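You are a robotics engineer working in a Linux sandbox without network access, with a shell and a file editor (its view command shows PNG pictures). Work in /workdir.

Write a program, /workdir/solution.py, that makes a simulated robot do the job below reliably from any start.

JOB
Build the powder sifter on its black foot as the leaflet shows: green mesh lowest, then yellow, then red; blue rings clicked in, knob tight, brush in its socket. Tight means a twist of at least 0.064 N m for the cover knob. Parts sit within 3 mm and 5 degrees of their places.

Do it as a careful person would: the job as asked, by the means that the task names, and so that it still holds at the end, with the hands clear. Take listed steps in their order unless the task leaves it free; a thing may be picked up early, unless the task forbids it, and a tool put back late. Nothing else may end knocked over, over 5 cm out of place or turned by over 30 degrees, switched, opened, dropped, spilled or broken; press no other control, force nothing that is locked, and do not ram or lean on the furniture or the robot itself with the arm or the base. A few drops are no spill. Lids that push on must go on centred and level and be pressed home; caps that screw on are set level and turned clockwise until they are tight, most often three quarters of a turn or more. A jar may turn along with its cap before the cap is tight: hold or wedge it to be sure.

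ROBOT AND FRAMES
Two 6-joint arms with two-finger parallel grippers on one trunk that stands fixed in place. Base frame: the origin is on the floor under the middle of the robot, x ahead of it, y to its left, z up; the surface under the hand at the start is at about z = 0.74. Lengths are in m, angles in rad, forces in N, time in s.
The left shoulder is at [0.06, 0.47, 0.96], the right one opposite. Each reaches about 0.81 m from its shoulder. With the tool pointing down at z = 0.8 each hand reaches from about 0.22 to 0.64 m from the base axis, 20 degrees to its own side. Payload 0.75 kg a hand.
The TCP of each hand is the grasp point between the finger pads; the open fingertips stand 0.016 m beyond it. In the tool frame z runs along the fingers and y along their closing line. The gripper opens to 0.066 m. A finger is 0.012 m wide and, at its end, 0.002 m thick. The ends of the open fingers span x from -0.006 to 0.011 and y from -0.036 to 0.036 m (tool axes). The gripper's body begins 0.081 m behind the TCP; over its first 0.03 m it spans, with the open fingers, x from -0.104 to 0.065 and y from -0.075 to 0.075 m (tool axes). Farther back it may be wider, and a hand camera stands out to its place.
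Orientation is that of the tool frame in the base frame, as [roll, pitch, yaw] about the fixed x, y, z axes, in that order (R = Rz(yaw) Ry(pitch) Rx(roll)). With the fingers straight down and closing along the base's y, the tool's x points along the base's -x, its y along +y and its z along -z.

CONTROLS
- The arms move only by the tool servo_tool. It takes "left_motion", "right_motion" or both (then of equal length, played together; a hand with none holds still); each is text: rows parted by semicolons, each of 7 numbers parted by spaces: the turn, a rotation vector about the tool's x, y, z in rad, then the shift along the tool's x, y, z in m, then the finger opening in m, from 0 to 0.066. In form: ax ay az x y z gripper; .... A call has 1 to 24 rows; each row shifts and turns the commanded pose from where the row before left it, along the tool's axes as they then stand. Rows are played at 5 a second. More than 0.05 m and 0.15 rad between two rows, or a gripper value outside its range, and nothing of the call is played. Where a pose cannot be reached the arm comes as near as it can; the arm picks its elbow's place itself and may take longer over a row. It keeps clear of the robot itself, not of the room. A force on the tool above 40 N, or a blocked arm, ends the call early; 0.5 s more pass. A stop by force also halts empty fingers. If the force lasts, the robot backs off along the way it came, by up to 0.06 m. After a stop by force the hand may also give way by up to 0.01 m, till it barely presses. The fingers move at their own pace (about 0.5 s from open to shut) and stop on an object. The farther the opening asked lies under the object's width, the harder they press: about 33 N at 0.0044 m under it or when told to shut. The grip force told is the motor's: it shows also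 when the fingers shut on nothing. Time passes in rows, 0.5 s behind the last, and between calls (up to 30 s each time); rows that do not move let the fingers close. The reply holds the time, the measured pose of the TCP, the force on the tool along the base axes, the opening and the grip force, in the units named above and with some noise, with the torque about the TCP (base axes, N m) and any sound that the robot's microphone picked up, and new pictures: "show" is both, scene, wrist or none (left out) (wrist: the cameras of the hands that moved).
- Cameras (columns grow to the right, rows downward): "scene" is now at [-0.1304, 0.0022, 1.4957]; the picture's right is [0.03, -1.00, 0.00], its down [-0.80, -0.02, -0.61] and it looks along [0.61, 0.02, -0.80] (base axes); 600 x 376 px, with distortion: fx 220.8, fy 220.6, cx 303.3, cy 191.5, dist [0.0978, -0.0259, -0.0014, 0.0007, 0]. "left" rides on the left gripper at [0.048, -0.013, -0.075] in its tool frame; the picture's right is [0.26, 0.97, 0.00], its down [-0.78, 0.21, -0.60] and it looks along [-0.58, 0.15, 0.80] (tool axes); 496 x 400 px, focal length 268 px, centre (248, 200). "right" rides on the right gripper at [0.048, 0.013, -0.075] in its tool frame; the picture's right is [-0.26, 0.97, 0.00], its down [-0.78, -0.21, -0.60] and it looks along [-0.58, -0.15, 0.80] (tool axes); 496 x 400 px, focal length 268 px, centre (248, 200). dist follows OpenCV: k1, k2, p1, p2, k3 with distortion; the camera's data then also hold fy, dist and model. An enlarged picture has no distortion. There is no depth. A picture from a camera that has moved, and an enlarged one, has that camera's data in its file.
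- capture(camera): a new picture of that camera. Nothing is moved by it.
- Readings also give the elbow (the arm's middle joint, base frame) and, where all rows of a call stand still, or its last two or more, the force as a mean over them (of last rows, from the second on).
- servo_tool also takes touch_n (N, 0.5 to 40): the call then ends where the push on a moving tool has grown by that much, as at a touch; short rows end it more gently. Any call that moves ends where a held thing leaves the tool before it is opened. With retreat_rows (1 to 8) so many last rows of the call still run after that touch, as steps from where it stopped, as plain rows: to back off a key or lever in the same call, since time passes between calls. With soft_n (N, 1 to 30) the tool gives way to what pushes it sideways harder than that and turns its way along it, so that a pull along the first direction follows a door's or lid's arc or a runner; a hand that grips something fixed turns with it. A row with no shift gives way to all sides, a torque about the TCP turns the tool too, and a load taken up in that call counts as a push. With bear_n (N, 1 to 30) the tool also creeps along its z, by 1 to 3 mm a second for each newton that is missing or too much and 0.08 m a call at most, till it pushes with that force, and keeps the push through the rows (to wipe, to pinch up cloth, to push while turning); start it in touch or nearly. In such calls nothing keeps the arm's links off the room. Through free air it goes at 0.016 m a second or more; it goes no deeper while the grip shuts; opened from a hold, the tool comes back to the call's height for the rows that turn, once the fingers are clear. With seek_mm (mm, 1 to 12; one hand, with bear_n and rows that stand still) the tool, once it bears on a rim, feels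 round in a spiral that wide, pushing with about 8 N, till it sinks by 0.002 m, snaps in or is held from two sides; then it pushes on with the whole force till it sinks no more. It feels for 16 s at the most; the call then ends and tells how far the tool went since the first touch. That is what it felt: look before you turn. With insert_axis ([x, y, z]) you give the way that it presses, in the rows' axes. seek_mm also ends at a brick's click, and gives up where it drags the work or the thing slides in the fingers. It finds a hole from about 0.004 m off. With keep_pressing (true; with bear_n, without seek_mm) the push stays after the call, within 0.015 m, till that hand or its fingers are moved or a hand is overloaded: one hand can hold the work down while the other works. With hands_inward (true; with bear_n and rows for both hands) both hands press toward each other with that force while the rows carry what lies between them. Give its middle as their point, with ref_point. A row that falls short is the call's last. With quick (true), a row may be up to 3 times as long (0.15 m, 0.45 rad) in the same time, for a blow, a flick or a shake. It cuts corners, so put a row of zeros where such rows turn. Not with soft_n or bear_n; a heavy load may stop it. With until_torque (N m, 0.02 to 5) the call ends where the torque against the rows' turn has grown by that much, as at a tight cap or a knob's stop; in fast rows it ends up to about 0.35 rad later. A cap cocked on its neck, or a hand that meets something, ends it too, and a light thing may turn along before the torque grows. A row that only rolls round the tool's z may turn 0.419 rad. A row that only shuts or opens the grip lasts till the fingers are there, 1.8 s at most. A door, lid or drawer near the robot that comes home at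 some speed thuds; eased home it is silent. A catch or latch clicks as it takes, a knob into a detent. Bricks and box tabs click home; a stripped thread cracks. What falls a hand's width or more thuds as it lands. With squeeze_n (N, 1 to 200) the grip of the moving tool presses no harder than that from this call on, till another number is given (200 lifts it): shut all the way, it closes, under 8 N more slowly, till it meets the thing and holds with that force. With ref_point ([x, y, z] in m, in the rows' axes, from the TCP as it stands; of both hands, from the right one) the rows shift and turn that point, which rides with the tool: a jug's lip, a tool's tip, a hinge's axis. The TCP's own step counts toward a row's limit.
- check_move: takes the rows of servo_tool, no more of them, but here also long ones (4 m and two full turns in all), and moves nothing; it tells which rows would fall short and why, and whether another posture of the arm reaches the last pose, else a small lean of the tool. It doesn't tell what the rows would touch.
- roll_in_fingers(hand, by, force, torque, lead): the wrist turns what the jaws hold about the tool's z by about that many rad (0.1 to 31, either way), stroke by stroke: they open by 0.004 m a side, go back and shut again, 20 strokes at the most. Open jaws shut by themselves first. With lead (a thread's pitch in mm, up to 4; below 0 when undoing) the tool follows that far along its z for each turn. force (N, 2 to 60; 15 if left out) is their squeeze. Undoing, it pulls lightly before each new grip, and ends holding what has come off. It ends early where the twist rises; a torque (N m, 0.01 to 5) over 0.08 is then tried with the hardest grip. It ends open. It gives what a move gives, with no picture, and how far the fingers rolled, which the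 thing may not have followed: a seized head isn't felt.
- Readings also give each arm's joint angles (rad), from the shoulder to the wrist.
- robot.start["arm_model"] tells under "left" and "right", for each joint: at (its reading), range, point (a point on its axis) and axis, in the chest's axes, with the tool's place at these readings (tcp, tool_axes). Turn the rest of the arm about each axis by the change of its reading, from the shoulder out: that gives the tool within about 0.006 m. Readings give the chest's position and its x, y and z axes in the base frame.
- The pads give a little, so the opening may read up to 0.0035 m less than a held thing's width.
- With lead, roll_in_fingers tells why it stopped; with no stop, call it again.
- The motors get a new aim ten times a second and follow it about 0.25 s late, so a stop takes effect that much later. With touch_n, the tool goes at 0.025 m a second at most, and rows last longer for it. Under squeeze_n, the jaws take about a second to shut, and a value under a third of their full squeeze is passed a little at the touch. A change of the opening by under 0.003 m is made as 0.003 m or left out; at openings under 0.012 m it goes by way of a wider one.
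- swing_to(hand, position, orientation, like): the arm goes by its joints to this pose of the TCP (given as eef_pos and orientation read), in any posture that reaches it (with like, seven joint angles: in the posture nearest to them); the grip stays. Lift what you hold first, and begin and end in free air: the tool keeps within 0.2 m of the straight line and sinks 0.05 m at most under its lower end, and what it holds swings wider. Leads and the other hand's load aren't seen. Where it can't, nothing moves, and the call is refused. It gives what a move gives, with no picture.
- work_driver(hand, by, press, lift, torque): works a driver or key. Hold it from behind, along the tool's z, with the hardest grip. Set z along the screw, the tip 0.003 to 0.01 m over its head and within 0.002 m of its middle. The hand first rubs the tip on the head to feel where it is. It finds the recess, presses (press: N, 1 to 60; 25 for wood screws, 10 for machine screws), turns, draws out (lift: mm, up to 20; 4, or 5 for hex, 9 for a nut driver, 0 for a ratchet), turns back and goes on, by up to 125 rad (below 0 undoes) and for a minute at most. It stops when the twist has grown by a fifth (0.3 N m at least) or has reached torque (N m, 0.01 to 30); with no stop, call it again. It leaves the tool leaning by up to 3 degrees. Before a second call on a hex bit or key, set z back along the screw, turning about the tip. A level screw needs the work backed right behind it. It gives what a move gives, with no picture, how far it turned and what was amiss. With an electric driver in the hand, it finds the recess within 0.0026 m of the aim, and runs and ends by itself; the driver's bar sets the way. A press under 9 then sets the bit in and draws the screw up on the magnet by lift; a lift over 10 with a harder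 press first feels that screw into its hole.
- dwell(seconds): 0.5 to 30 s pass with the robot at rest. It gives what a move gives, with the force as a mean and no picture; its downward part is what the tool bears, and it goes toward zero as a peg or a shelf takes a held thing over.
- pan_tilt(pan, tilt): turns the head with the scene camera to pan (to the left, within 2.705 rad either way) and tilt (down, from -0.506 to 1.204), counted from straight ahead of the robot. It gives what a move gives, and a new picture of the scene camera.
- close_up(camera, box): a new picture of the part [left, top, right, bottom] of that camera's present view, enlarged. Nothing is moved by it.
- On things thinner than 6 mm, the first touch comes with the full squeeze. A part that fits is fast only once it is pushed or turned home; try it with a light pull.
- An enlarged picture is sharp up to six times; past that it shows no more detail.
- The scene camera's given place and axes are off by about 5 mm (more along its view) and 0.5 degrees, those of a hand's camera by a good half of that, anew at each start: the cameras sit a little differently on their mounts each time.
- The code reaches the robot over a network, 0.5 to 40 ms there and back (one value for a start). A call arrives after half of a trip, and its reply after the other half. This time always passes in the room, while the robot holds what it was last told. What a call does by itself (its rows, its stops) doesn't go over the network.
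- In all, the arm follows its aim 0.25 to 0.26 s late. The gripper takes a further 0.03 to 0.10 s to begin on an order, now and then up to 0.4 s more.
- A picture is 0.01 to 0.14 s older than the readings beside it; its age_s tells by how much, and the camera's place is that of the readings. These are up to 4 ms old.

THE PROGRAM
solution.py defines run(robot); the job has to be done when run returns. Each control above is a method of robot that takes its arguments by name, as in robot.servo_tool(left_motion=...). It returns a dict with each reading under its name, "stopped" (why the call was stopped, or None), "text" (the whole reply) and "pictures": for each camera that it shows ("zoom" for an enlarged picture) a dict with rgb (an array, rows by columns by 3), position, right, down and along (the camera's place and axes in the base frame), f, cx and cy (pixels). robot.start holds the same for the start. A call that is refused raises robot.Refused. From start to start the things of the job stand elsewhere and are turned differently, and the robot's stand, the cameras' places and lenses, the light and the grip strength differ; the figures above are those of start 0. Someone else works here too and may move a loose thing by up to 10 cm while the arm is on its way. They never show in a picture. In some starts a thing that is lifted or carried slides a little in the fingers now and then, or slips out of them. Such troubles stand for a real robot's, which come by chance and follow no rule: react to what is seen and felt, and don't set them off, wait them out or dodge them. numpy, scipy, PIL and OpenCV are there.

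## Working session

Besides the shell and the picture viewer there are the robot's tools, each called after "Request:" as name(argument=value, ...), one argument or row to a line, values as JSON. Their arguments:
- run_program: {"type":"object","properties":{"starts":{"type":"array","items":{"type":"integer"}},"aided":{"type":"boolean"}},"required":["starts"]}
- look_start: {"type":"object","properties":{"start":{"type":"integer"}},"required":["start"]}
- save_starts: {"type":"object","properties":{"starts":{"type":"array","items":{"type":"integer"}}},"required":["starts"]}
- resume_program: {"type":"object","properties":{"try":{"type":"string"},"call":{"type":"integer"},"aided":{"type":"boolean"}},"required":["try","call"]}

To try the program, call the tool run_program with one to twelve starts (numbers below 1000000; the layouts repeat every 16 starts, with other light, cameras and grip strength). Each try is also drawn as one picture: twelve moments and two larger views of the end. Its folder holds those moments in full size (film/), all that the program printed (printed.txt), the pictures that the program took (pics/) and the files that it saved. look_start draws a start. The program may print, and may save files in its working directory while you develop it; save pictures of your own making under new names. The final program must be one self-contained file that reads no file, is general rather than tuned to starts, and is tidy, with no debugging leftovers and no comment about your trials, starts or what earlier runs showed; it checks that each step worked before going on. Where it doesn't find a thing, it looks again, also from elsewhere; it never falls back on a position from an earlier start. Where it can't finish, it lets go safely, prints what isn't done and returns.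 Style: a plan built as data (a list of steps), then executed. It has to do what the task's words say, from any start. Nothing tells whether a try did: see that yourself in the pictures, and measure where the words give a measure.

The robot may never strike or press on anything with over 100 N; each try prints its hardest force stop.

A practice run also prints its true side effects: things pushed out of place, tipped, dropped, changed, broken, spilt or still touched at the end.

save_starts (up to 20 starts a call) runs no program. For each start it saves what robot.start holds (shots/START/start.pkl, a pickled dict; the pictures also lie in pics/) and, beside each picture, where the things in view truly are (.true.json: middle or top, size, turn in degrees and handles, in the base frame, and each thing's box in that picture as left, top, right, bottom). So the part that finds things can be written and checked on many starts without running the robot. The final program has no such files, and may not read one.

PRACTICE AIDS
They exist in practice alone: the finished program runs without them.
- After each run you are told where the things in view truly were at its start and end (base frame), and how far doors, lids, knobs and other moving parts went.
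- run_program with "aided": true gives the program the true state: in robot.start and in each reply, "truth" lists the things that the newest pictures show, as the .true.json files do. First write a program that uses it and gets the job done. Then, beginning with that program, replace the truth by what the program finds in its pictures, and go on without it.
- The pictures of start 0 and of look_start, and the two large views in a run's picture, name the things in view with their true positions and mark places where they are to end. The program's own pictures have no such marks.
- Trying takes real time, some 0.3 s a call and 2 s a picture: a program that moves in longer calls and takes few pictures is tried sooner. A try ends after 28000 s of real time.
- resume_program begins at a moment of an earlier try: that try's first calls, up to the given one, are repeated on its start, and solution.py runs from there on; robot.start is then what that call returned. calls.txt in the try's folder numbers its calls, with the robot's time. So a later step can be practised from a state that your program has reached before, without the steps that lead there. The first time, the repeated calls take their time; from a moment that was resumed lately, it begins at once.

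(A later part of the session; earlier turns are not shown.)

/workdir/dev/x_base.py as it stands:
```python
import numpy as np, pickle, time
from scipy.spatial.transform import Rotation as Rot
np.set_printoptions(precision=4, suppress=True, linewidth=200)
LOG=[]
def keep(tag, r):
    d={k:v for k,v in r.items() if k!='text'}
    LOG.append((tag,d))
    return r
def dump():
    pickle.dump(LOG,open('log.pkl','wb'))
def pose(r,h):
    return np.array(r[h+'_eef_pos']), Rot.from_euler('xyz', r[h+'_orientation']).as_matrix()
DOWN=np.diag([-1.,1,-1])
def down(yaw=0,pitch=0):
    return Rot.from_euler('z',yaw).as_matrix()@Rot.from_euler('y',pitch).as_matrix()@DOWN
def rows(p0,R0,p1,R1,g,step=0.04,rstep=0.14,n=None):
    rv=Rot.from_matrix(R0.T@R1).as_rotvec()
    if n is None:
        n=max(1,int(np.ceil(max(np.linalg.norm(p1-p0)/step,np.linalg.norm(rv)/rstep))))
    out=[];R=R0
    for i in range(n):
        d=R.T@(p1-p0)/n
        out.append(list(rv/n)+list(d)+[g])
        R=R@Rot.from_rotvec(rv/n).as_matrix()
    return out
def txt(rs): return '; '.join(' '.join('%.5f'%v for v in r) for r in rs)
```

```bash
cd /workdir; cat runs/003_start0/printed.txt; ls runs/003_start0/pics
```

```text
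left t 2.1 err [-2.3 -0.6 -2.5] [-0.1486  0.401   0.0239] None [8.1, -3.9, 1.8] [0.394, -0.127, 0.0, 1.927, 0.005, 1.349, 0.391]
t: 2.1
left_eef_pos: [0.3477, 0.3494, 0.9975]
left_orientation: [-3.139, -0.007, 3.142]
left_wrist_force: [8.1, -3.9, 1.8]
left_ft_torque: [0.23, 0.25, -0.03]
left_width: 0.0659
left_grip_force: 0.1
left_joint angles: [0.394, -0.127, 0.0, 1.927, 0.005, 1.349, 0.391]
left_elbow: [0.0789, 0.462, 1.265]
right_eef_pos: [0.4204, -0.2546, 0.9899]
right_orientation: [-3.133, -0.014, -3.138]
right_wrist_force: [1.8, 0.5, 0.9]
right_ft_torque: [-0.02, 0.12, 0.0]
right_width: 0.0659
right_grip_force: 0.1
right_joint angles: [0.539, 0.232, 0.0, 1.501, 0.0, 1.424, 0.536]
right_elbow: [0.169, -0.4051, 1.2381]
left joints allow a turn about the tool's z of: [3.316, -2.618]
chest position: [0.0001, 0.0001, 0.9601]
chest axes: [[1.0, 0.0, 0.0], [0.0, 1.0, 0.0], [0.0, 0.0, 1.0]]
head pan, tilt: [0.03, 0.92]
right t 3.5 err [ 1.5 -0.3 -3.7] [ 0.0925  0.6874 -0.2064] None [9.3, 1.6, 1.4] [0.199, -0.005, 0.0, 1.792, 0.005, 1.367, 0.201]
4.2 [0.3473, 0.3495, 0.9974] [-3.136, -0.003, 3.141]
4.9 [0.3472, 0.3496, 0.9973] [-3.136, -0.003, 3.141]
5.6 [0.3472, 0.3496, 0.9973] [-3.136, -0.003, 3.141]
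left t 6.3 err [-3.6  0.4 -2.8] [-0.3206  0.1716  0.0917] None [1.0, -0.4, -1.2] [0.389, -0.131, 0.0, 1.932, 0.007, 1.344, 0.389]
left t 7.0 err [-4.3  0.9 -2.7] [-0.3206  0.1716  0.0917] None [-3.1, 1.5, -3.0] [0.389, -0.131, 0.0, 1.932, 0.007, 1.344, 0.387]
left t 7.8 err [-4.1  0.3 -1.5] [-0.3777 -0.0003  0.0913] None [-5.0, 2.2, -2.8] [0.389, -0.131, 0.0, 1.927, 0.007, 1.344, 0.387]
left t 8.5 err [-3.9  1.  -0.6] [-0.4921 -0.2296  0.0903] None [-5.7, 1.4, -2.5] [0.386, -0.131, 0.0, 1.925, 0.007, 1.344, 0.386]
left t 9.2 err [-3.8  0.5 -0.9] [-0.4921 -0.2296  0.0903] None [-5.5, 2.0, -2.9] [0.386, -0.126, 0.0, 1.92, 0.007, 1.344, 0.386]
left t 9.9 err [-3.6  0.9 -1. ] [-0.3776 -0.1149  0.0909] None [-7.3, 1.8, -2.3] [0.382, -0.124, 0.0, 1.916, 0.007, 1.344, 0.382]
left t 10.6 err [-3.1  0.3 -0.4] [-0.492  -0.3442  0.0898] None [-6.9, 2.6, -2.6] [0.382, -0.12, 0.0, 1.911, 0.007, 1.344, 0.382]
left t 11.3 err [-3.5  0.  -0.6] [-0.4921 -0.2296  0.0903] None [-6.4, 2.2, -3.5] [0.382, -0.117, 0.0, 1.909, 0.007, 1.344, 0.382]
left t 12.1 err [-2.8  0.5 -0.5] [-0.4921 -0.2296  0.0903] None [-6.4, 1.4, -3.5] [0.379, -0.117, 0.0, 1.908, 0.007, 1.344, 0.377]
left t 12.8 err [-2.2  0.2 -0.6] [-0.492  -0.3442  0.0898] None [-3.2, 0.4, -1.0] [0.375, -0.117, 0.0, 1.908, 0.007, 1.344, 0.374]
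left t 13.5 err [-1.9 -0.1 -0.5] [-0.4923 -0.3439  0.0219] None [-4.0, 0.2, -1.6] [0.372, -0.117, 0.0, 1.908, 0.007, 1.344, 0.372]
left t 14.2 err [-1.4  0.1 -0.6] [-0.4923 -0.3439  0.0219] None [0.4, -0.4, -0.9] [0.368, -0.117, 0.0, 1.908, 0.007, 1.344, 0.367]
left t 14.9 err [-1.2 -0.5 -0.6] [-0.4923 -0.3439  0.0219] None [-0.2, -0.3, -1.6] [0.367, -0.117, 0.0, 1.908, 0.007, 1.344, 0.365]
left t 15.6 err [-0.7 -0.1 -0.3] [-0.492  -0.3442  0.0898] None [1.6, -0.4, 2.0] [0.363, -0.117, 0.0, 1.908, 0.007, 1.344, 0.361]
left t 16.3 err [-0.5  0.1 -0.5] [-0.492  -0.3442  0.0898] None [4.0, -2.0, 3.8] [0.36, -0.117, 0.0, 1.908, 0.007, 1.344, 0.358]
left t 17.1 err [-0.6 -0.9 -0.6] [-0.4921 -0.2296  0.0903] None [4.3, -2.0, 2.4] [0.36, -0.117, 0.0, 1.908, 0.007, 1.344, 0.358]
left t 17.8 err [-0.6 -0.7 -1.6] [-0.4921 -0.2296  0.0903] None [2.1, -1.0, -1.3] [0.358, -0.117, 0.0, 1.908, 0.007, 1.344, 0.358]
left t 18.5 err [-1.  -0.4 -2.6] [-0.4922 -0.115   0.0908] None [0.2, -0.2, -2.4] [0.358, -0.117, 0.0, 1.908, 0.007, 1.346, 0.356]
left t 19.2 err [-1.3  0.  -3.5] [-0.3778  0.1143  0.0916] None [1.1, -0.1, -2.3] [0.358, -0.117, 0.0, 1.908, 0.007, 1.349, 0.356]
left t 19.9 err [-2.   0.  -4.3] [-0.3206  0.1716  0.0917] None [-1.6, 0.9, -3.4] [0.358, -0.117, 0.0, 1.908, 0.007, 1.353, 0.356]
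left t 20.6 err [-2.   0.  -5.1] [-0.3206  0.1716  0.0917] None [0.0, -0.1, -3.8] [0.358, -0.117, 0.0, 1.908, 0.007, 1.354, 0.356]
left t 21.4 err [-2.5 -0.1 -5.7] [-0.3208  0.4008  0.0924] None [-1.3, -0.1, -4.8] [0.358, -0.117, 0.0, 1.906, 0.007, 1.358, 0.356]
left t 22.1 err [-2.2  0.2 -5.5] [-0.3207  0.2862  0.0921] None [-1.8, 0.4, -4.8] [0.358, -0.117, 0.0, 1.902, 0.007, 1.361, 0.356]
left t 22.8 err [-2.4  0.  -5.8] [-0.3208  0.4008  0.0924] None [0.4, -0.7, -5.1] [0.358, -0.117, 0.0, 1.901, 0.007, 1.365, 0.356]
right t 25.9 err [ 1.5 -2.7 -0.5] [-0.3713  0.4927 -0.3106] None [-4.2, -7.0, 4.5] [0.951, 0.737, 0.0, 1.642, -2.119, 1.258, 2.499]
right t 27.8 err [ -0.5  -0.4 -13.9] [-1.3198  0.5534  0.0596] None [-0.7, -1.1, -5.0] [0.885, 0.548, 0.0, 1.445, -1.016, 0.799, 1.489]
000_left.json
000_left.png
000_right.json
000_right.png
000_scene.json
000_scene.png
034_scene.json
034_scene.png
035_zoom.json
035_zoom.png
037_right.json
037_right.png
038_scene.json
038_scene.png
040_right.json
040_right.png
```

View /workdir/runs/003_start0/pics/035_zoom.png

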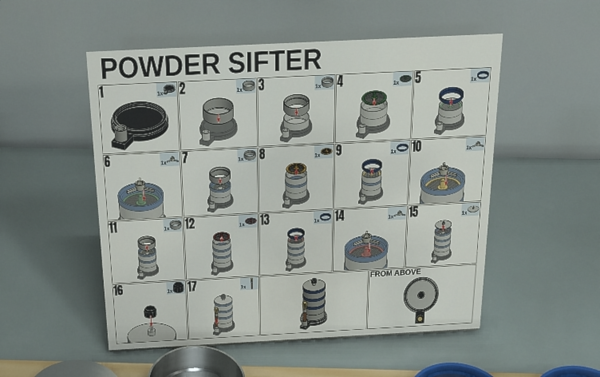

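View /workdir/runs/003_start0/pics/037_right.png

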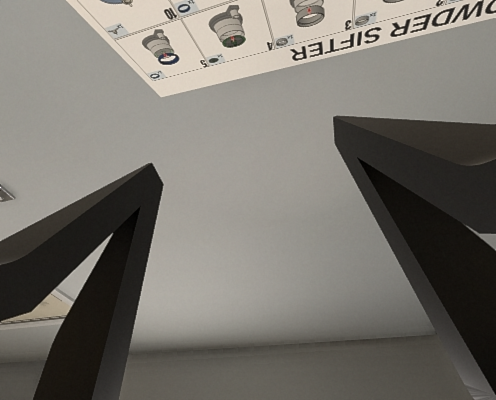

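View /workdir/runs/003_start0/pics/040_right.png

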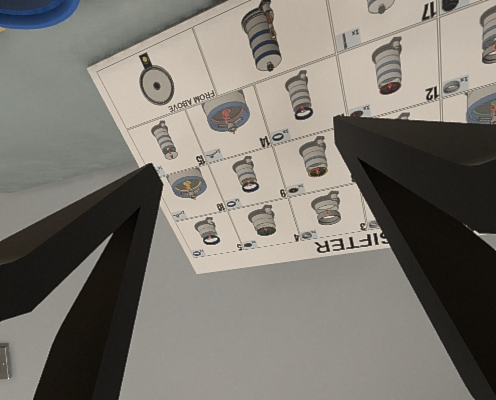

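```bash
cd /workdir; cat >> dev/x_base.py <<'EOF'
def proj(c,P):
    d=np.asarray(P,float)-c['position']
    x=d@c['right']/(d@c['along']); y=d@c['down']/(d@c['along'])
    if 'dist' in c:
        k1,k2,p1,p2,k3=c['dist']; r2=x*x+y*y; s=1+k1*r2+k2*r2*r2+k3*r2**3
        x,y=x*s+2*p1*x*y+p2*(r2+2*x*x), y*s+p1*(r2+2*y*y)+2*p2*x*y
    return np.stack([c['cx']+c['f']*x,c['cy']+c.get('fy',c['f'])*y],-1)
class X:
    def __init__(s,robot):
        s.robot=robot; s.r=robot.start; s.cmd={h:pose(s.r,h) for h in('left','right')}; s.g={h:0.066 for h in s.cmd}
        keep('start',s.r)
    def go(s,h,p,R,g=None,quiet=False,step=0.04,**kw):
        if g is None: g=s.g[h]
        s.g[h]=g
        p=np.array(p,float)
        rs=rows(*s.cmd[h],p,R,g,step)
        while rs:
            s.r=s.robot.servo_tool(**{h+'_motion':txt(rs[:24])},**kw); rs=rs[24:]
        s.cmd[h]=(p,R); r=s.r
        q,Q=pose(r,h)
        if not quiet: print(h,'t',r['t'],'err',(q-p)*1000,np.degrees(Rot.from_matrix(Q@R.T).as_rotvec()),r['stopped'],r[h+'_wrist_force'],r[h+'_joint angles'],r[h+'_width'])
        return r
    def cap(s,cam,tag=''):
        r=s.robot.capture(camera=cam); keep(tag,r); return r['pictures'][cam]
    def zoom(s,cam,c,P,rad,tag=''):
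        uv=proj(c,P); d=(np.array(P)-c['position'])@c['along']; w=c['f']*rad/d
        H,W=c['rgb'].shape[:2]
        hw=max(w*W/H,W/12); hh=hw*H/W
        u=np.clip(uv[0],hw,W-hw); v=np.clip(uv[1],hh,H-hh)
        r=s.robot.close_up(camera=cam,box=[float(u-hw),float(v-hh),float(u+hw),float(v+hh)]); keep(tag,r); return r['pictures']['zoom']
EOF
cat > dev/x1.py <<'EOF'
def run(robot):
    x=X(robot)
    x.go('left',[0.35,0.35,1.0],down())
    x.go('right',[0.50,-0.12,0.98],down(0,-0.6))
    c=x.cap('right')
    print(robot.capture(camera='right').keys())
    for v in (0,60,120,180,240):
        for u in (90,170,250,330,410):
            pass
    x.go('right',[0.52,-0.1,0.95],down(0,-0.9),g=0)
    c=x.cap('right')
    for b in ([80,20,260,165],[200,0,380,145],[316,0,496,145],[130,120,310,265],[260,110,440,255]):
        robot.close_up(camera='right',box=b)
    x.go('right',[0.52,-0.02,0.95],down(0,-0.9),g=0.066)
    c=x.cap('right')
    for b in ([180,0,330,120],[300,0,450,120],[160,60,310,180],[200,140,350,260]):
        robot.close_up(camera='right',box=b)
    x.go('right',[0.40,-0.3,0.95],down())
    T={'ring':[0.55,-0.245,0.762],'foot':[0.51,-0.11,0.762],'sweeper':[0.44,-0.273,0.759],'knob':[0.468,-0.418,0.761],'red':[0.307,-0.358,0.763],'green':[0.292,-0.212,0.763]}
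    for k,P in T.items():
        P=np.array(P)
        x.go('right',P+[-0.03,0,0.09],down())
        c=x.cap('right',k)
        x.zoom('right',c,P,0.06 if k not in('sweeper','knob') else 0.035,k)
    x.go('right',[0.35,-0.4,1.0],down())
    T={'frame':[0.33,0.153,0.77],'pan':[0.55,0.025,0.77],'cover':[0.55,0.153,0.769]}
    for k,P in T.items():
        P=np.array(P)
        x.go('left',P+[-0.03,0,0.11],down())
        c=x.cap('left',k)
        x.zoom('left',c,P,0.06,k)
    x.go('left',[0.46,0.281,0.92],down())
    c=x.cap('left','brush')
    x.zoom('left',c,[0.55,0.281,0.811],0.07,'brush')
    dump()
EOF
cat dev/x_base.py dev/x1.py > solution.py
```

```text
(no output)
```

Request:
run_program(
  starts=[0],
)

```text
start 0: the program ran to its end; ended at 25 s after 49 calls; force stops 0; side effects: none; picture: runs/004_start0/film.png
truly, at the start (base frame, m): sifter pan middle [0.55, 0.025, 0.77], turned -90.0 degrees; sifter frame middle [0.33, 0.025, 0.77], turned -90.0 degrees; green fine mesh middle [0.292, -0.212, 0.763], turned 30.0 degrees; lump sweeper middle [0.293, -0.086, 0.759], turned 28.0 degrees; sifter frame middle [0.33, 0.153, 0.77], turned -90.0 degrees; yellow medium mesh middle [0.373, -0.529, 0.763], turned -6.0 degrees; lump sweeper middle [0.451, 0.353, 0.753], turned 150.0 degrees; sifter frame middle [0.33, 0.281, 0.77], turned -90.0 degrees; red coarse mesh middle [0.307, -0.358, 0.763], turned 102.0 degrees; lump sweeper middle [0.44, -0.273, 0.759], turned 133.0 degrees; sifter cover middle [0.55, 0.153, 0.769], turned -90.0 degrees; sieve brush middle [0.55, 0.281, 0.811], turned -90.0 degrees; blue clamp ring middle [0.55, -0.245, 0.762], turned -90.0 degrees; blue clamp ring middle [0.55, -0.373, 0.762], turned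 -90.0 degrees; blue clamp ring middle [0.586, -0.519, 0.762], turned -49.0 degrees; cover knob middle [0.468, -0.418, 0.761], turned -178.0 degrees
truly, at the end (base frame, m): sifter pan middle [0.55, 0.025, 0.77], turned -90.0 degrees; sifter frame middle [0.33, 0.025, 0.77], turned -90.0 degrees; green fine mesh middle [0.292, -0.212, 0.763], turned 30.0 degrees; lump sweeper middle [0.293, -0.086, 0.759], turned 28.0 degrees; sifter frame middle [0.33, 0.153, 0.77], turned -90.0 degrees; yellow medium mesh middle [0.373, -0.529, 0.763], turned -6.0 degrees; lump sweeper middle [0.451, 0.353, 0.753], turned 150.0 degrees; sifter frame middle [0.33, 0.281, 0.77], turned -90.0 degrees; red coarse mesh middle [0.307, -0.358, 0.763], turned 102.0 degrees; lump sweeper middle [0.44, -0.273, 0.759], turned 133.0 degrees; sifter cover middle [0.55, 0.153, 0.769], turned -90.0 degrees; sieve brush middle [0.55, 0.281, 0.811], turned -90.0 degrees; blue clamp ring middle [0.55, -0.245, 0.762], turned -90.0 degrees; blue clamp ring middle [0.55, -0.373, 0.762], turned -90.0 degrees; blue clamp ring middle [0.586, -0.519, 0.762], turned -49.0 degrees; cover knob middle [0.468, -0.418, 0.761], turned -178.0 degrees
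left t 2.1 err [-2.3 -0.6 -2.5] [-0.1486  0.401   0.0239] None [8.1, -3.9, 1.8] [0.394, -0.127, 0.0, 1.927, 0.005, 1.349, 0.391] 0.0659
right t 3.6 err [-3.1 -2.5 -0.7] [-0.1713  0.802  -0.0238] None [-7.7, -8.2, -1.7] [0.819, 0.447, 0.0, 1.323, -0.501, 1.009, 1.009] 0.0659
dict_keys(['stopped', 'text', 'taken', 'pictures'])
right t 4.8 err [ 2.  -0.2  6.9] [ 0.5532 -0.1214 -0.7087] None [1.8, 1.6, 3.5] [0.881, 0.52, 0.0, 1.424, -0.991, 0.812, 1.473] 0.0
right t 5.8 err [-3.1 -1.7 -0.8] [-0.3055 -0.0589  0.2211] None [-7.2, -10.1, -0.4] [0.981, 0.745, 0.0, 1.049, -0.906, 0.974, 1.363] 0.0659
right t 8.1 err [ 2.1  0.3 -3.8] [-0.023   0.1719 -0.2058] None [7.1, 2.6, -1.4] [0.461, 0.141, 0.0, 1.78, 0.002, 1.225, 0.463] 0.0659
right t 9.6 err [-2.9  0.7 -0.5] [ 0.0913  0.1145 -0.0913] None [-10.7, -4.6, 0.3] [0.457, 0.658, 0.0, 1.286, 0.003, 1.199, 0.457] 0.0659
right t 10.9 err [-1.8  2.7  0.8] [0.091  0.1148 0.263 ] None [-11.8, -10.2, 0.7] [0.714, 0.827, 0.0, 0.969, 0.002, 1.347, 0.707] 0.0659
right t 12.5 err [ 0.4  0.7 -4.5] [-0.3194  0.5735 -0.2042] None [9.8, 5.0, -2.0] [0.513, 0.361, 0.0, 1.834, 0.002, 0.958, 0.515] 0.0659
right t 13.8 err [-0.1  2.4 -4.3] [ 0.3219  0.8016 -0.2081] None [7.8, 0.5, -2.6] [0.14, 0.302, 0.0, 1.922, 0.009, 0.93, 0.136] 0.0659
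right t 15.4 err [3.3 0.9 1.8] [ 0.3205  0.057  -0.0914] None [6.3, 2.7, -2.2] [0.469, -0.089, 0.0, 2.433, 0.007, 0.798, 0.466] 0.0659
right t 16.7 err [-2.  -1.6  1.3] [ 0.0911 -0.4011 -0.0336] None [-5.1, -6.0, -0.3] [0.909, 0.127, 0.0, 2.155, -0.003, 0.853, 0.911] 0.0659
right t 18.7 err [-2.   1.4 -6.9] [ 0.0919  0.8021 -0.0919] None [0.9, 0.2, -4.6] [0.239, -0.168, 0.0, 1.983, 0.005, 1.34, 0.239] 0.0659
left t 20.4 err [-2.7  2.4  2.9] [-0.034  -0.1146 -0.034 ] None [-4.4, 5.3, -0.7] [0.925, 0.26, 0.0, 1.841, 0.0, 1.038, 0.925] 0.0659
left t 22.3 err [-41.7  24.    2.4] [-0.0907 -0.2866  0.2056] None [-7.5, 7.3, 0.6] [0.791, 1.119, 0.0, 0.302, -0.002, 1.716, 0.792] 0.0659
left t 23.7 err [-40.8  26.9  -7. ] [0.4907 0.6887 0.2602] None [11.5, -8.2, -0.9] [0.606, 0.644, 0.0, 1.239, 0.0, 1.274, 0.611] 0.0659
left t 25.1 err [-39.5  25.5  -6.2] [-0.0917  0.5156  0.0917] None [8.9, -4.0, -0.4] [0.424, 0.225, 0.0, 1.778, 0.005, 1.147, 0.422] 0.0659
```

```bash
cd /workdir; ls runs/004_start0/pics | grep png; cat > dev/mont.py <<'EOF'
import sys
from PIL import Image, ImageDraw
import os
def mont(files,out,cols=3,w=None,rot=False):
    ims=[Image.open(f).convert('RGB') for f in files]
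    if rot: ims=[i.rotate(180) for i in ims]
    if w: ims=[i.resize((w,int(i.height*w/i.width)),Image.LANCZOS) for i in ims]
    W=max(i.width for i in ims);H=max(i.height for i in ims)
    rows=(len(ims)+cols-1)//cols
    M=Image.new('RGB',(W*cols,H*rows))
    for k,(i,f) in enumerate(zip(ims,files)):
        ImageDraw.Draw(i).text((3,3),os.path.basename(f),fill=(255,0,255))
        M.paste(i,((k%cols)*W,(k//cols)*H))
    M.save(out)
if __name__=='__main__':
    a=sys.argv[1:]
    rot='-r' in a
    if rot:a.remove('-r')
    cols=3;w=None
    if '-c' in a: i=a.index('-c'); cols=int(a[i+1]); del a[i:i+2]
    if '-w' in a: i=a.index('-w'); w=int(a[i+1]); del a[i:i+2]
    mont(a,'/workdir/pics/m.png',cols,w,rot)
EOF
cd runs/004_start0/pics; python3 ../../../dev/mont.py -r $(ls *zoom.png | head -9)
```

```text
000_left.png
000_right.png
000_scene.png
003_right.png
004_right.png
006_right.png
007_zoom.png
008_zoom.png
009_zoom.png
010_zoom.png
011_zoom.png
014_right.png
015_zoom.png
016_zoom.png
017_zoom.png
018_zoom.png
021_right.png
022_zoom.png
025_right.png
026_zoom.png
028_right.png
029_zoom.png
031_right.png
032_zoom.png
034_right.png
035_zoom.png
038_right.png
039_zoom.png
042_left.png
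043_zoom.png
046_left.png
047_zoom.png
049_left.png
050_zoom.png
052_left.png
053_zoom.png
```

View /workdir/pics/m.png

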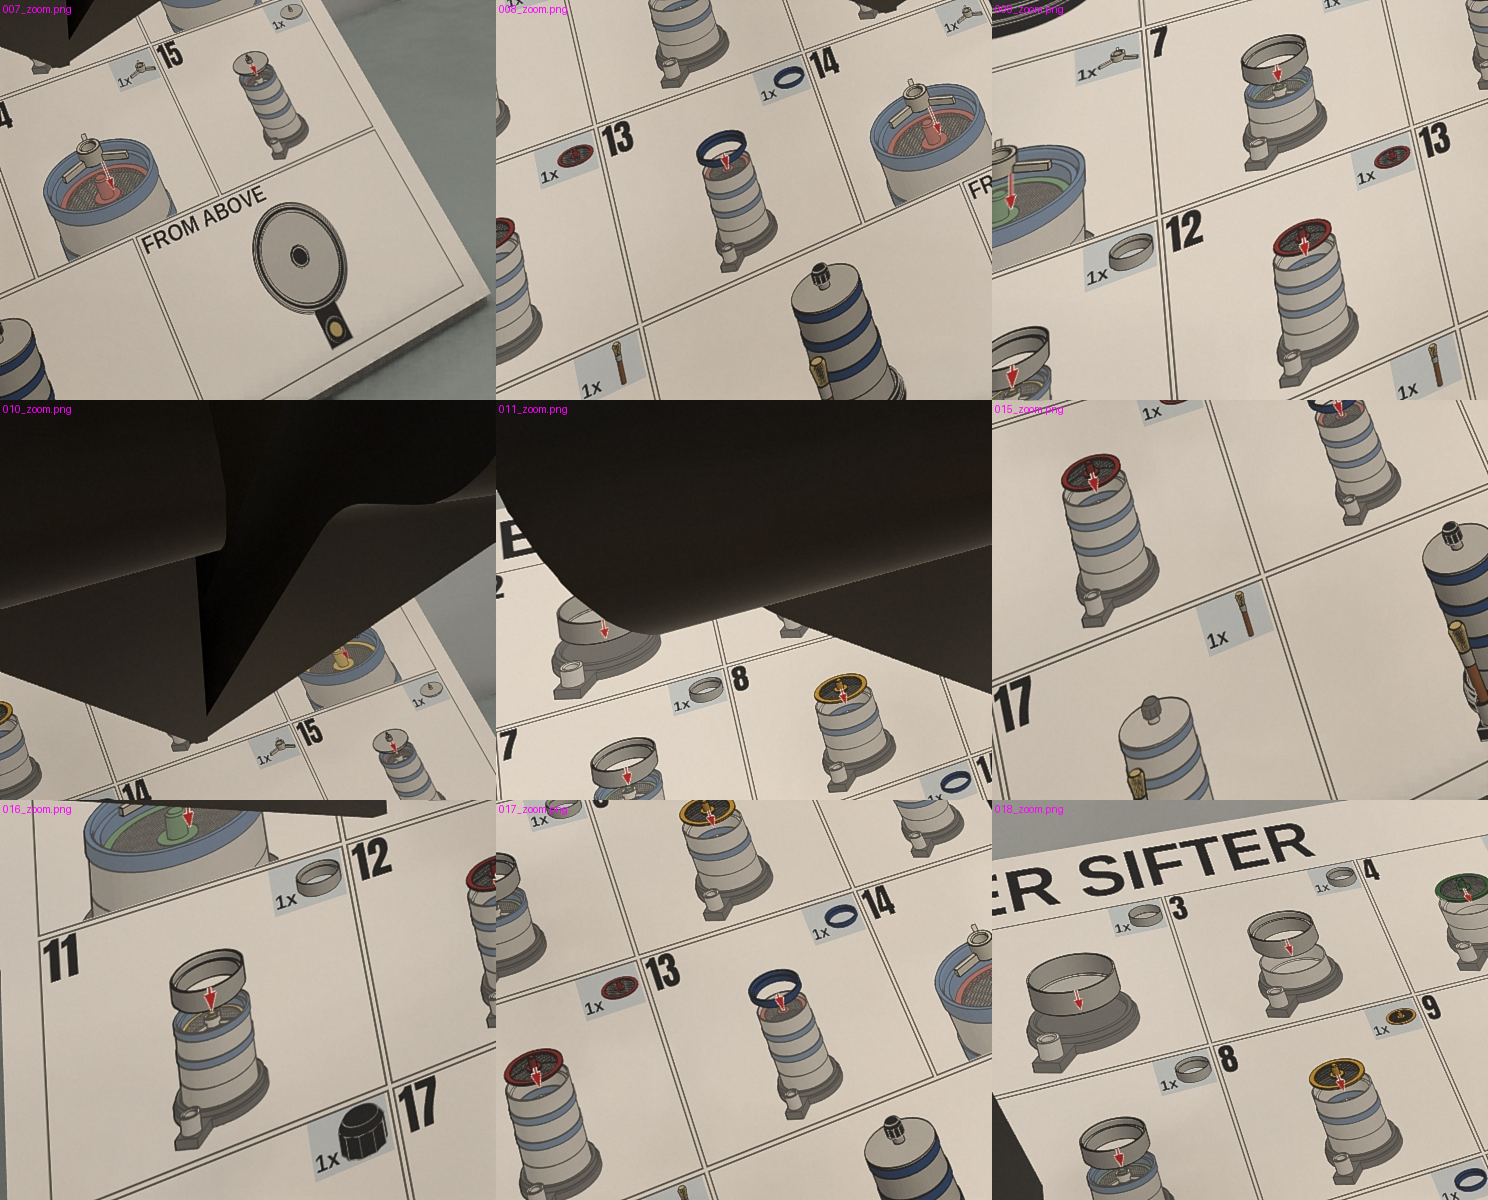

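```bash
cd /workdir/runs/004_start0/pics; python3 ../../../dev/mont.py -r -c 3 -w 620 022_zoom.png 026_zoom.png 029_zoom.png 032_zoom.png 035_zoom.png 039_zoom.png 043_zoom.png 047_zoom.png 050_zoom.png
```

```text
(no output)
```

View /workdir/pics/m.png

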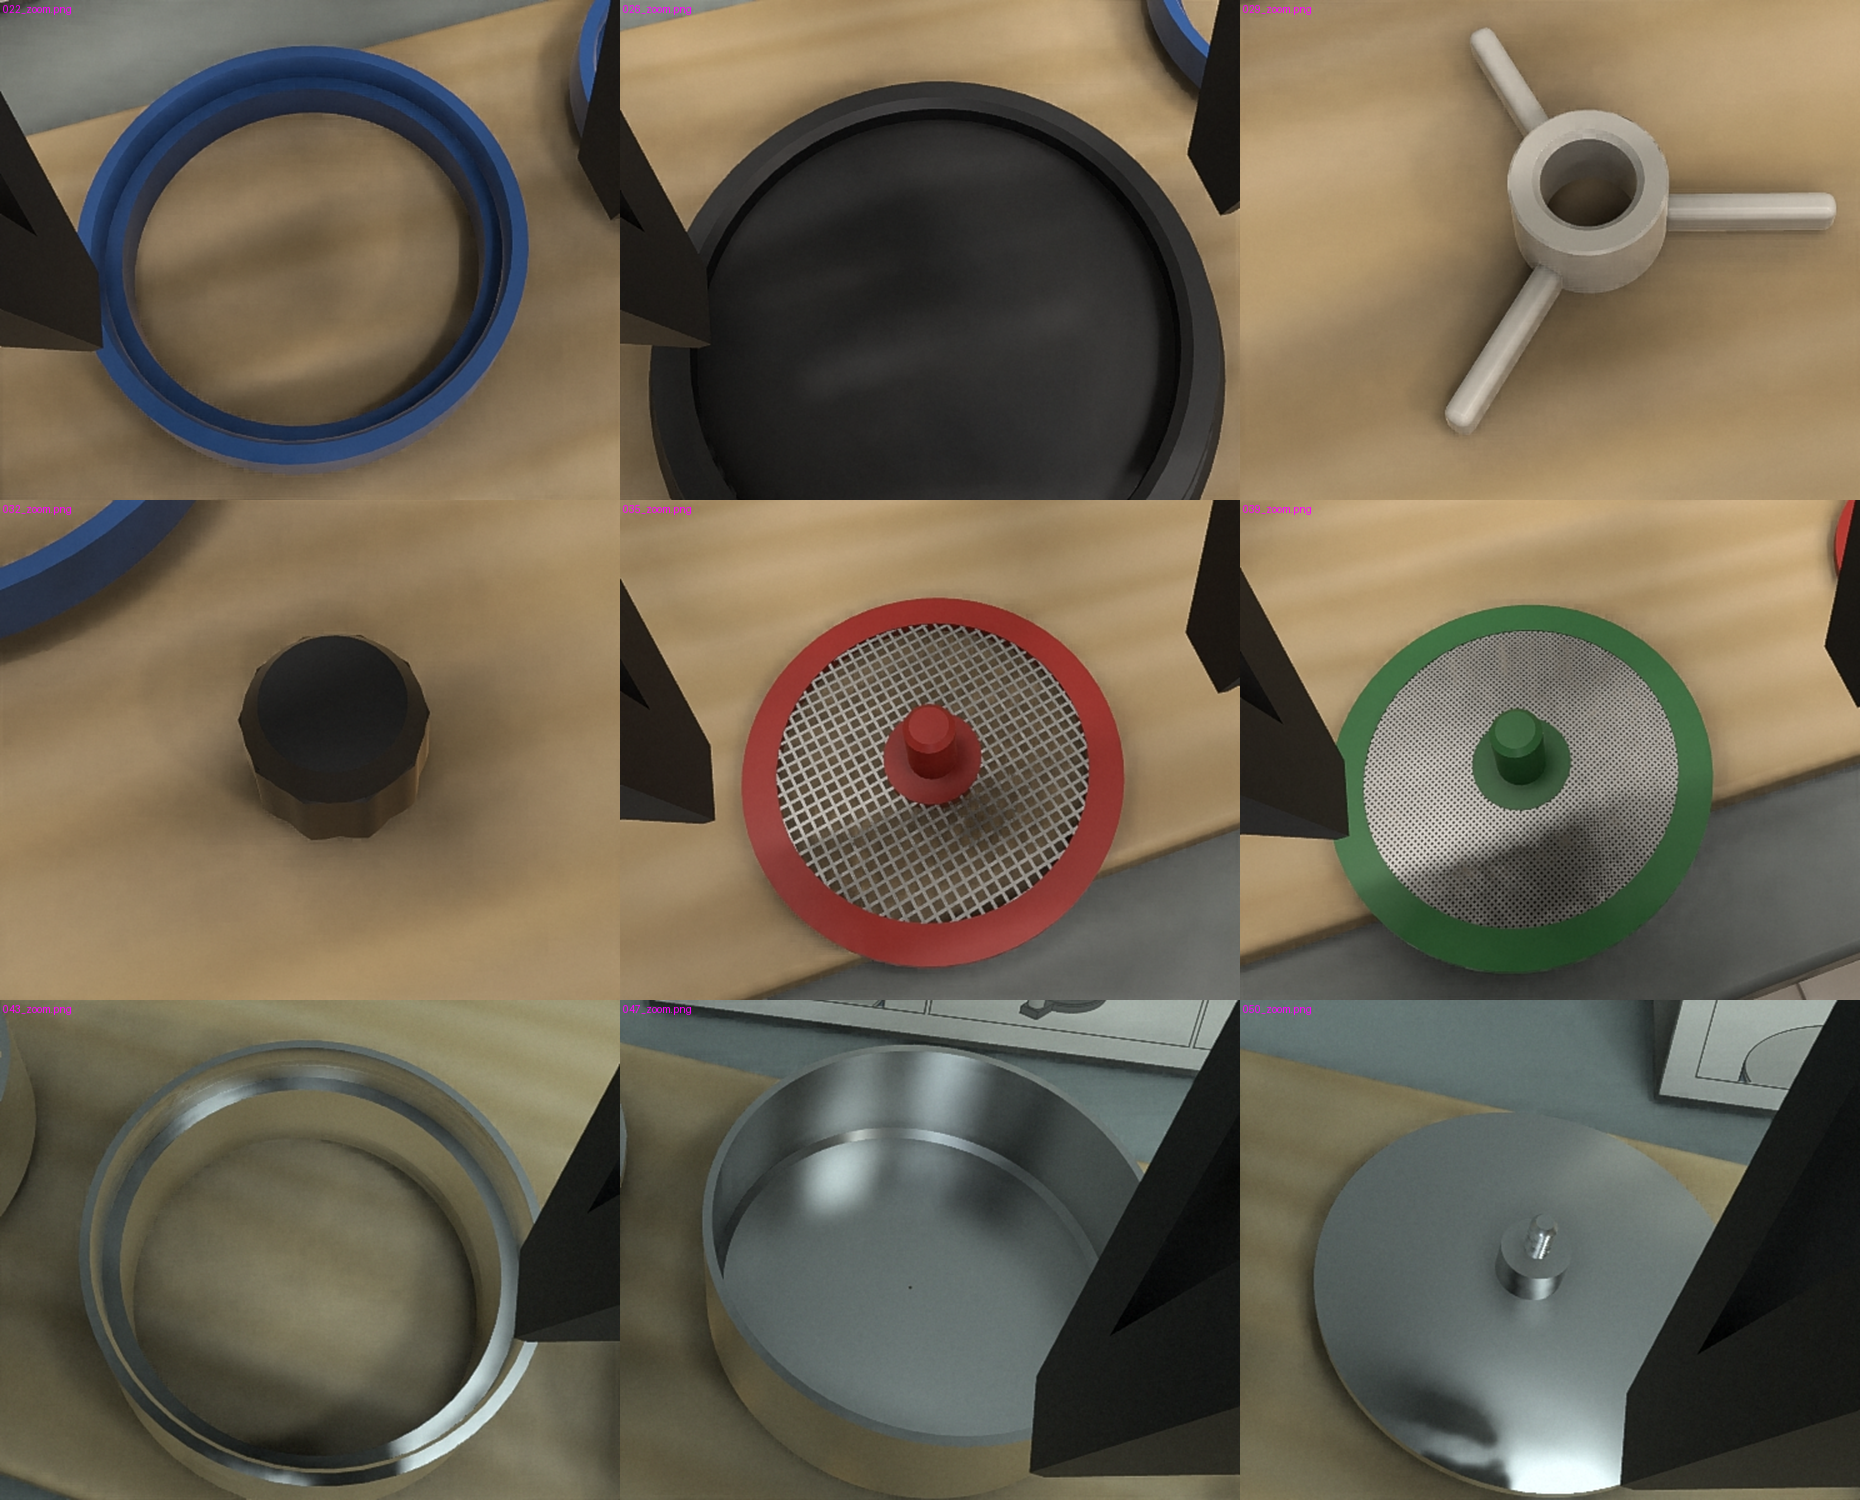

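```bash
cd /workdir; cat > dev/x1.py <<'EOF'
def run(robot):
    x=X(robot)
    x.go('left',[0.35,0.35,1.0],down())
    def side(h,k,P,rad,yaw,back=0.09,up=0.035,pitch=-0.6):
        P=np.array(P); d=np.array([np.cos(yaw),np.sin(yaw),0])
        x.go(h,P-d*back+[0,0,0.15],down(yaw,pitch),quiet=True)
        x.go(h,P-d*back+[0,0,up],down(yaw,pitch))
        c=x.cap(h,k)
        x.zoom(h,c,P,rad,k)
        x.go(h,P-d*back+[0,0,0.15],down(yaw,pitch),quiet=True)
    side('right','ring',[0.55,-0.245,0.762],0.05,0.4,up=0.04)
    side('right','foot',[0.49,-0.11,0.762],0.065,0.9,up=0.05)
    side('right','knob',[0.468,-0.418,0.761],0.025,0.3,back=0.04,up=0.06)
    side('right','sweeper',[0.44,-0.273,0.759],0.03,0.5,back=0.03,up=0.06)
    side('right','red',[0.307,-0.358,0.763],0.045,0.5,back=0.02,up=0.04)
    x.go('right',[0.42,-0.11,0.86],down(0.7))
    c=x.cap('right','foot'); x.zoom('right',c,[0.49,-0.11,0.762],0.08,'foot'); x.zoom('right',c,[0.43,-0.11,0.78],0.03,'socket')
    x.go('right',[0.35,-0.4,1.0],down())
    side('left','frame',[0.33,0.281,0.77],0.05,-0.6,back=0.06,up=0.03)
    side('left','cover',[0.55,0.153,0.769],0.05,-0.5,back=0.07,up=0.04)
    side('left','pan',[0.55,0.025,0.77],0.05,-0.75,back=0.09,up=0.05)
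    side('left','brush',[0.55,0.281,0.811],0.07,-0.2,back=0.09,up=0.0)
    # the gripper, seen by the scene camera
    for yaw in (0,-np.pi/2):
        x.go('left',[0.3,0.1,1.0],down(yaw))
        c=x.cap('scene','hand'); x.zoom('scene',c,[0.3,0.1,1.09],0.14,'hand')
    x.go('left',[0.3,0.1,1.0],down(-np.pi/2,-0.0))
    x.go('right',[0.33,-0.1,1.05],down(0.9,-0.95))
    c=x.cap('right','hand')
    x.go('left',[0.45,0.1,1.0],down(0.9+np.pi/2-np.pi))
    c=x.cap('right','hand')
    dump()
EOF
cat dev/x_base.py dev/x1.py > solution.py
```

```text
(no output)
```

Request:
run_program(
  starts=[0],
)

```text
start 0: the program ran to its end; ended at 55 s after 62 calls; force stops 0; side effects: none; picture: runs/005_start0/film.png
truly, at the start (base frame, m): sifter pan middle [0.55, 0.025, 0.77], turned -90.0 degrees; sifter frame middle [0.33, 0.025, 0.77], turned -90.0 degrees; green fine mesh middle [0.292, -0.212, 0.763], turned 30.0 degrees; lump sweeper middle [0.293, -0.086, 0.759], turned 28.0 degrees; sifter frame middle [0.33, 0.153, 0.77], turned -90.0 degrees; yellow medium mesh middle [0.373, -0.529, 0.763], turned -6.0 degrees; lump sweeper middle [0.451, 0.353, 0.753], turned 150.0 degrees; sifter frame middle [0.33, 0.281, 0.77], turned -90.0 degrees; red coarse mesh middle [0.307, -0.358, 0.763], turned 102.0 degrees; lump sweeper middle [0.44, -0.273, 0.759], turned 133.0 degrees; sifter cover middle [0.55, 0.153, 0.769], turned -90.0 degrees; sieve brush middle [0.55, 0.281, 0.811], turned -90.0 degrees; blue clamp ring middle [0.55, -0.245, 0.762], turned -90.0 degrees; blue clamp ring middle [0.55, -0.373, 0.762], turned -90.0 degrees; blue clamp ring middle [0.586, -0.519, 0.762], turned -49.0 degrees; cover knob middle [0.468, -0.418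, 0.761], turned -178.0 degrees
truly, at the end (base frame, m): sifter pan middle [0.55, 0.025, 0.77], turned -90.0 degrees; sifter frame middle [0.33, 0.025, 0.77], turned -90.0 degrees; green fine mesh middle [0.292, -0.212, 0.763], turned 30.0 degrees; lump sweeper middle [0.293, -0.086, 0.759], turned 28.0 degrees; sifter frame middle [0.33, 0.153, 0.77], turned -90.0 degrees; yellow medium mesh middle [0.373, -0.529, 0.763], turned -6.0 degrees; lump sweeper middle [0.451, 0.353, 0.753], turned 150.0 degrees; sifter frame middle [0.33, 0.281, 0.77], turned -90.0 degrees; red coarse mesh middle [0.307, -0.358, 0.763], turned 102.0 degrees; lump sweeper middle [0.44, -0.273, 0.759], turned 132.0 degrees; sifter cover middle [0.55, 0.153, 0.769], turned -90.0 degrees; sieve brush middle [0.55, 0.281, 0.811], turned -90.0 degrees; blue clamp ring middle [0.525, -0.228, 0.762], turned -90.0 degrees; blue clamp ring middle [0.55, -0.373, 0.762], turned -90.0 degrees; blue clamp ring middle [0.586, -0.519, 0.762], turned -49.0 degrees; cover knob middle [0.468, -0.418, 0.761], turned -178.0 degrees
left t 2.1 err [-2.2  0.1 -3. ] [-0.2059  0.2864  0.0239] None [8.0, -3.9, 1.6] [0.391, -0.129, 0.0, 1.929, 0.005, 1.346, 0.391] 0.0659
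right t 5.1 err [ 4.3955  2.5477 13.5   ] [ 0.6595 -0.1582  0.0671] None [0.4, 2.1, 2.3] [0.445, 0.358, 0.0, 2.143, -0.457, 0.038, 0.497] 0.0659
right t 9.1 err [ 3.1449  1.0994 11.1   ] [ 0.4214 -0.2985  0.0533] None [-0.4, -1.1, 1.4] [0.581, 0.394, 0.0, 2.035, 0.96, 0.22, -1.215] 0.0659
right t 13.4 err [ 5.1135  2.9208 11.3   ] [ 0.3292 -0.9776  0.7348] None [1.1, 0.5, 0.8] [0.028, 0.15, 0.0, 2.423, 1.745, 0.166, -1.983] 0.0659
right t 17.5 err [ 2.8275  1.8828 20.5   ] [ 0.0982 -0.5338 -0.1976] None [2.6, -1.9, 2.8] [0.473, 0.171, 0.0, 2.337, 0.431, 0.026, -0.452] 0.0659
right t 21.3 err [ 2.8517  5.0885 62.1   ] [-0.0531 -1.0165  1.1445] None [0.7, -0.8, 1.6] [0.374, -0.347, 0.0, 2.813, 0.855, 0.101, -0.979] 0.0659
right t 24.9 err [ 0.6  0.7 56.4] [-0.4878 -0.1844 -0.3091] None [-7.3, -7.9, -1.5] [0.789, 0.592, 0.0, 1.18, -0.009, 1.375, 0.096] 0.0659
right t 27.3 err [ 3.3  0.4 55.3] [0.0912 0.2292 0.0232] None [8.3, 2.2, 2.0] [0.234, -0.187, 0.0, 1.794, 0.003, 1.538, 0.234] 0.0659
left t 30.4 err [ 3.4201 -2.1785  3.7   ] [-0.9246 -0.4834  0.6507] None [1.5, -1.4, 2.6] [0.621, 0.061, 0.0, 2.808, 0.035, -0.342, -0.003] 0.0659
left t 35.3 err [ 1.9308 -3.0598  8.2   ] [-0.7008  0.0515  0.3268] None [1.7, -1.5, 4.2] [0.609, 0.492, 0.0, 1.878, -0.318, 0.176, 0.412] 0.0659
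left t 38.6 err [ 1.952  -3.3475  6.3   ] [-0.6087 -0.0611  0.0875] None [0.9, -2.1, 2.6] [0.733, 0.614, 0.0, 1.6, 0.045, 0.319, -0.054] 0.0659
left t 43.0 err [ 1.906  -3.0802  6.7   ] [-0.9847 -0.7451  0.708 ] None [0.8, -0.3, 2.0] [0.476, 0.328, 0.0, 2.192, -1.424, 0.155, 1.667] 0.0659
left t 46.3 err [-0.1  2.7  0.4] [-0.0922 -0.5155 -0.2063] None [-5.1, 8.7, -2.9] [0.995, 0.276, 0.0, 1.401, -0.005, 1.457, 0.991] 0.0659
left t 49.3 err [-0.2  0.8  1.8] [-0.1137 -0.2063  0.4702] None [-1.9, 4.4, -1.7] [0.995, 0.283, 0.0, 1.388, -0.002, 1.468, -0.567] 0.0659
left t 50.0 err [-0.2  0.8  1.8] [-0.1137 -0.2063  0.4702] None [-2.0, 4.4, -1.7] [0.995, 0.283, 0.0, 1.388, -0.002, 1.468, -0.567] 0.0659
right t 52.5 err [-2.2 -2.3 53.8] [-0.6664 -0.0105 -0.551 ] None [-4.5, -5.3, -2.6] [0.972, -0.206, 0.0, 1.925, -0.148, 0.489, 0.173] 0.0659
left t 54.6 err [-1.9  1.   1.3] [-0.2142 -0.1223 -0.275 ] None [-4.3, 4.0, -0.3] [0.761, 0.702, 0.0, 0.7, 0.002, 1.737, 0.084] 0.0659
```

```bash
cd /workdir/runs/005_start0/pics; ls *zoom.png; python3 ../../../dev/mont.py -r -c 3 -w 620 $(ls *zoom.png | head -11); cp /workdir/pics/m.png /workdir/pics/m1.png;  python3 ../../../dev/mont.py -c 2 -w 800 $(ls *zoom.png | tail -2) $(ls *right.png | tail -2)
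```

```text
006_zoom.png
011_zoom.png
017_zoom.png
023_zoom.png
029_zoom.png
033_zoom.png
034_zoom.png
040_zoom.png
046_zoom.png
051_zoom.png
057_zoom.png
062_zoom.png
065_zoom.png
```

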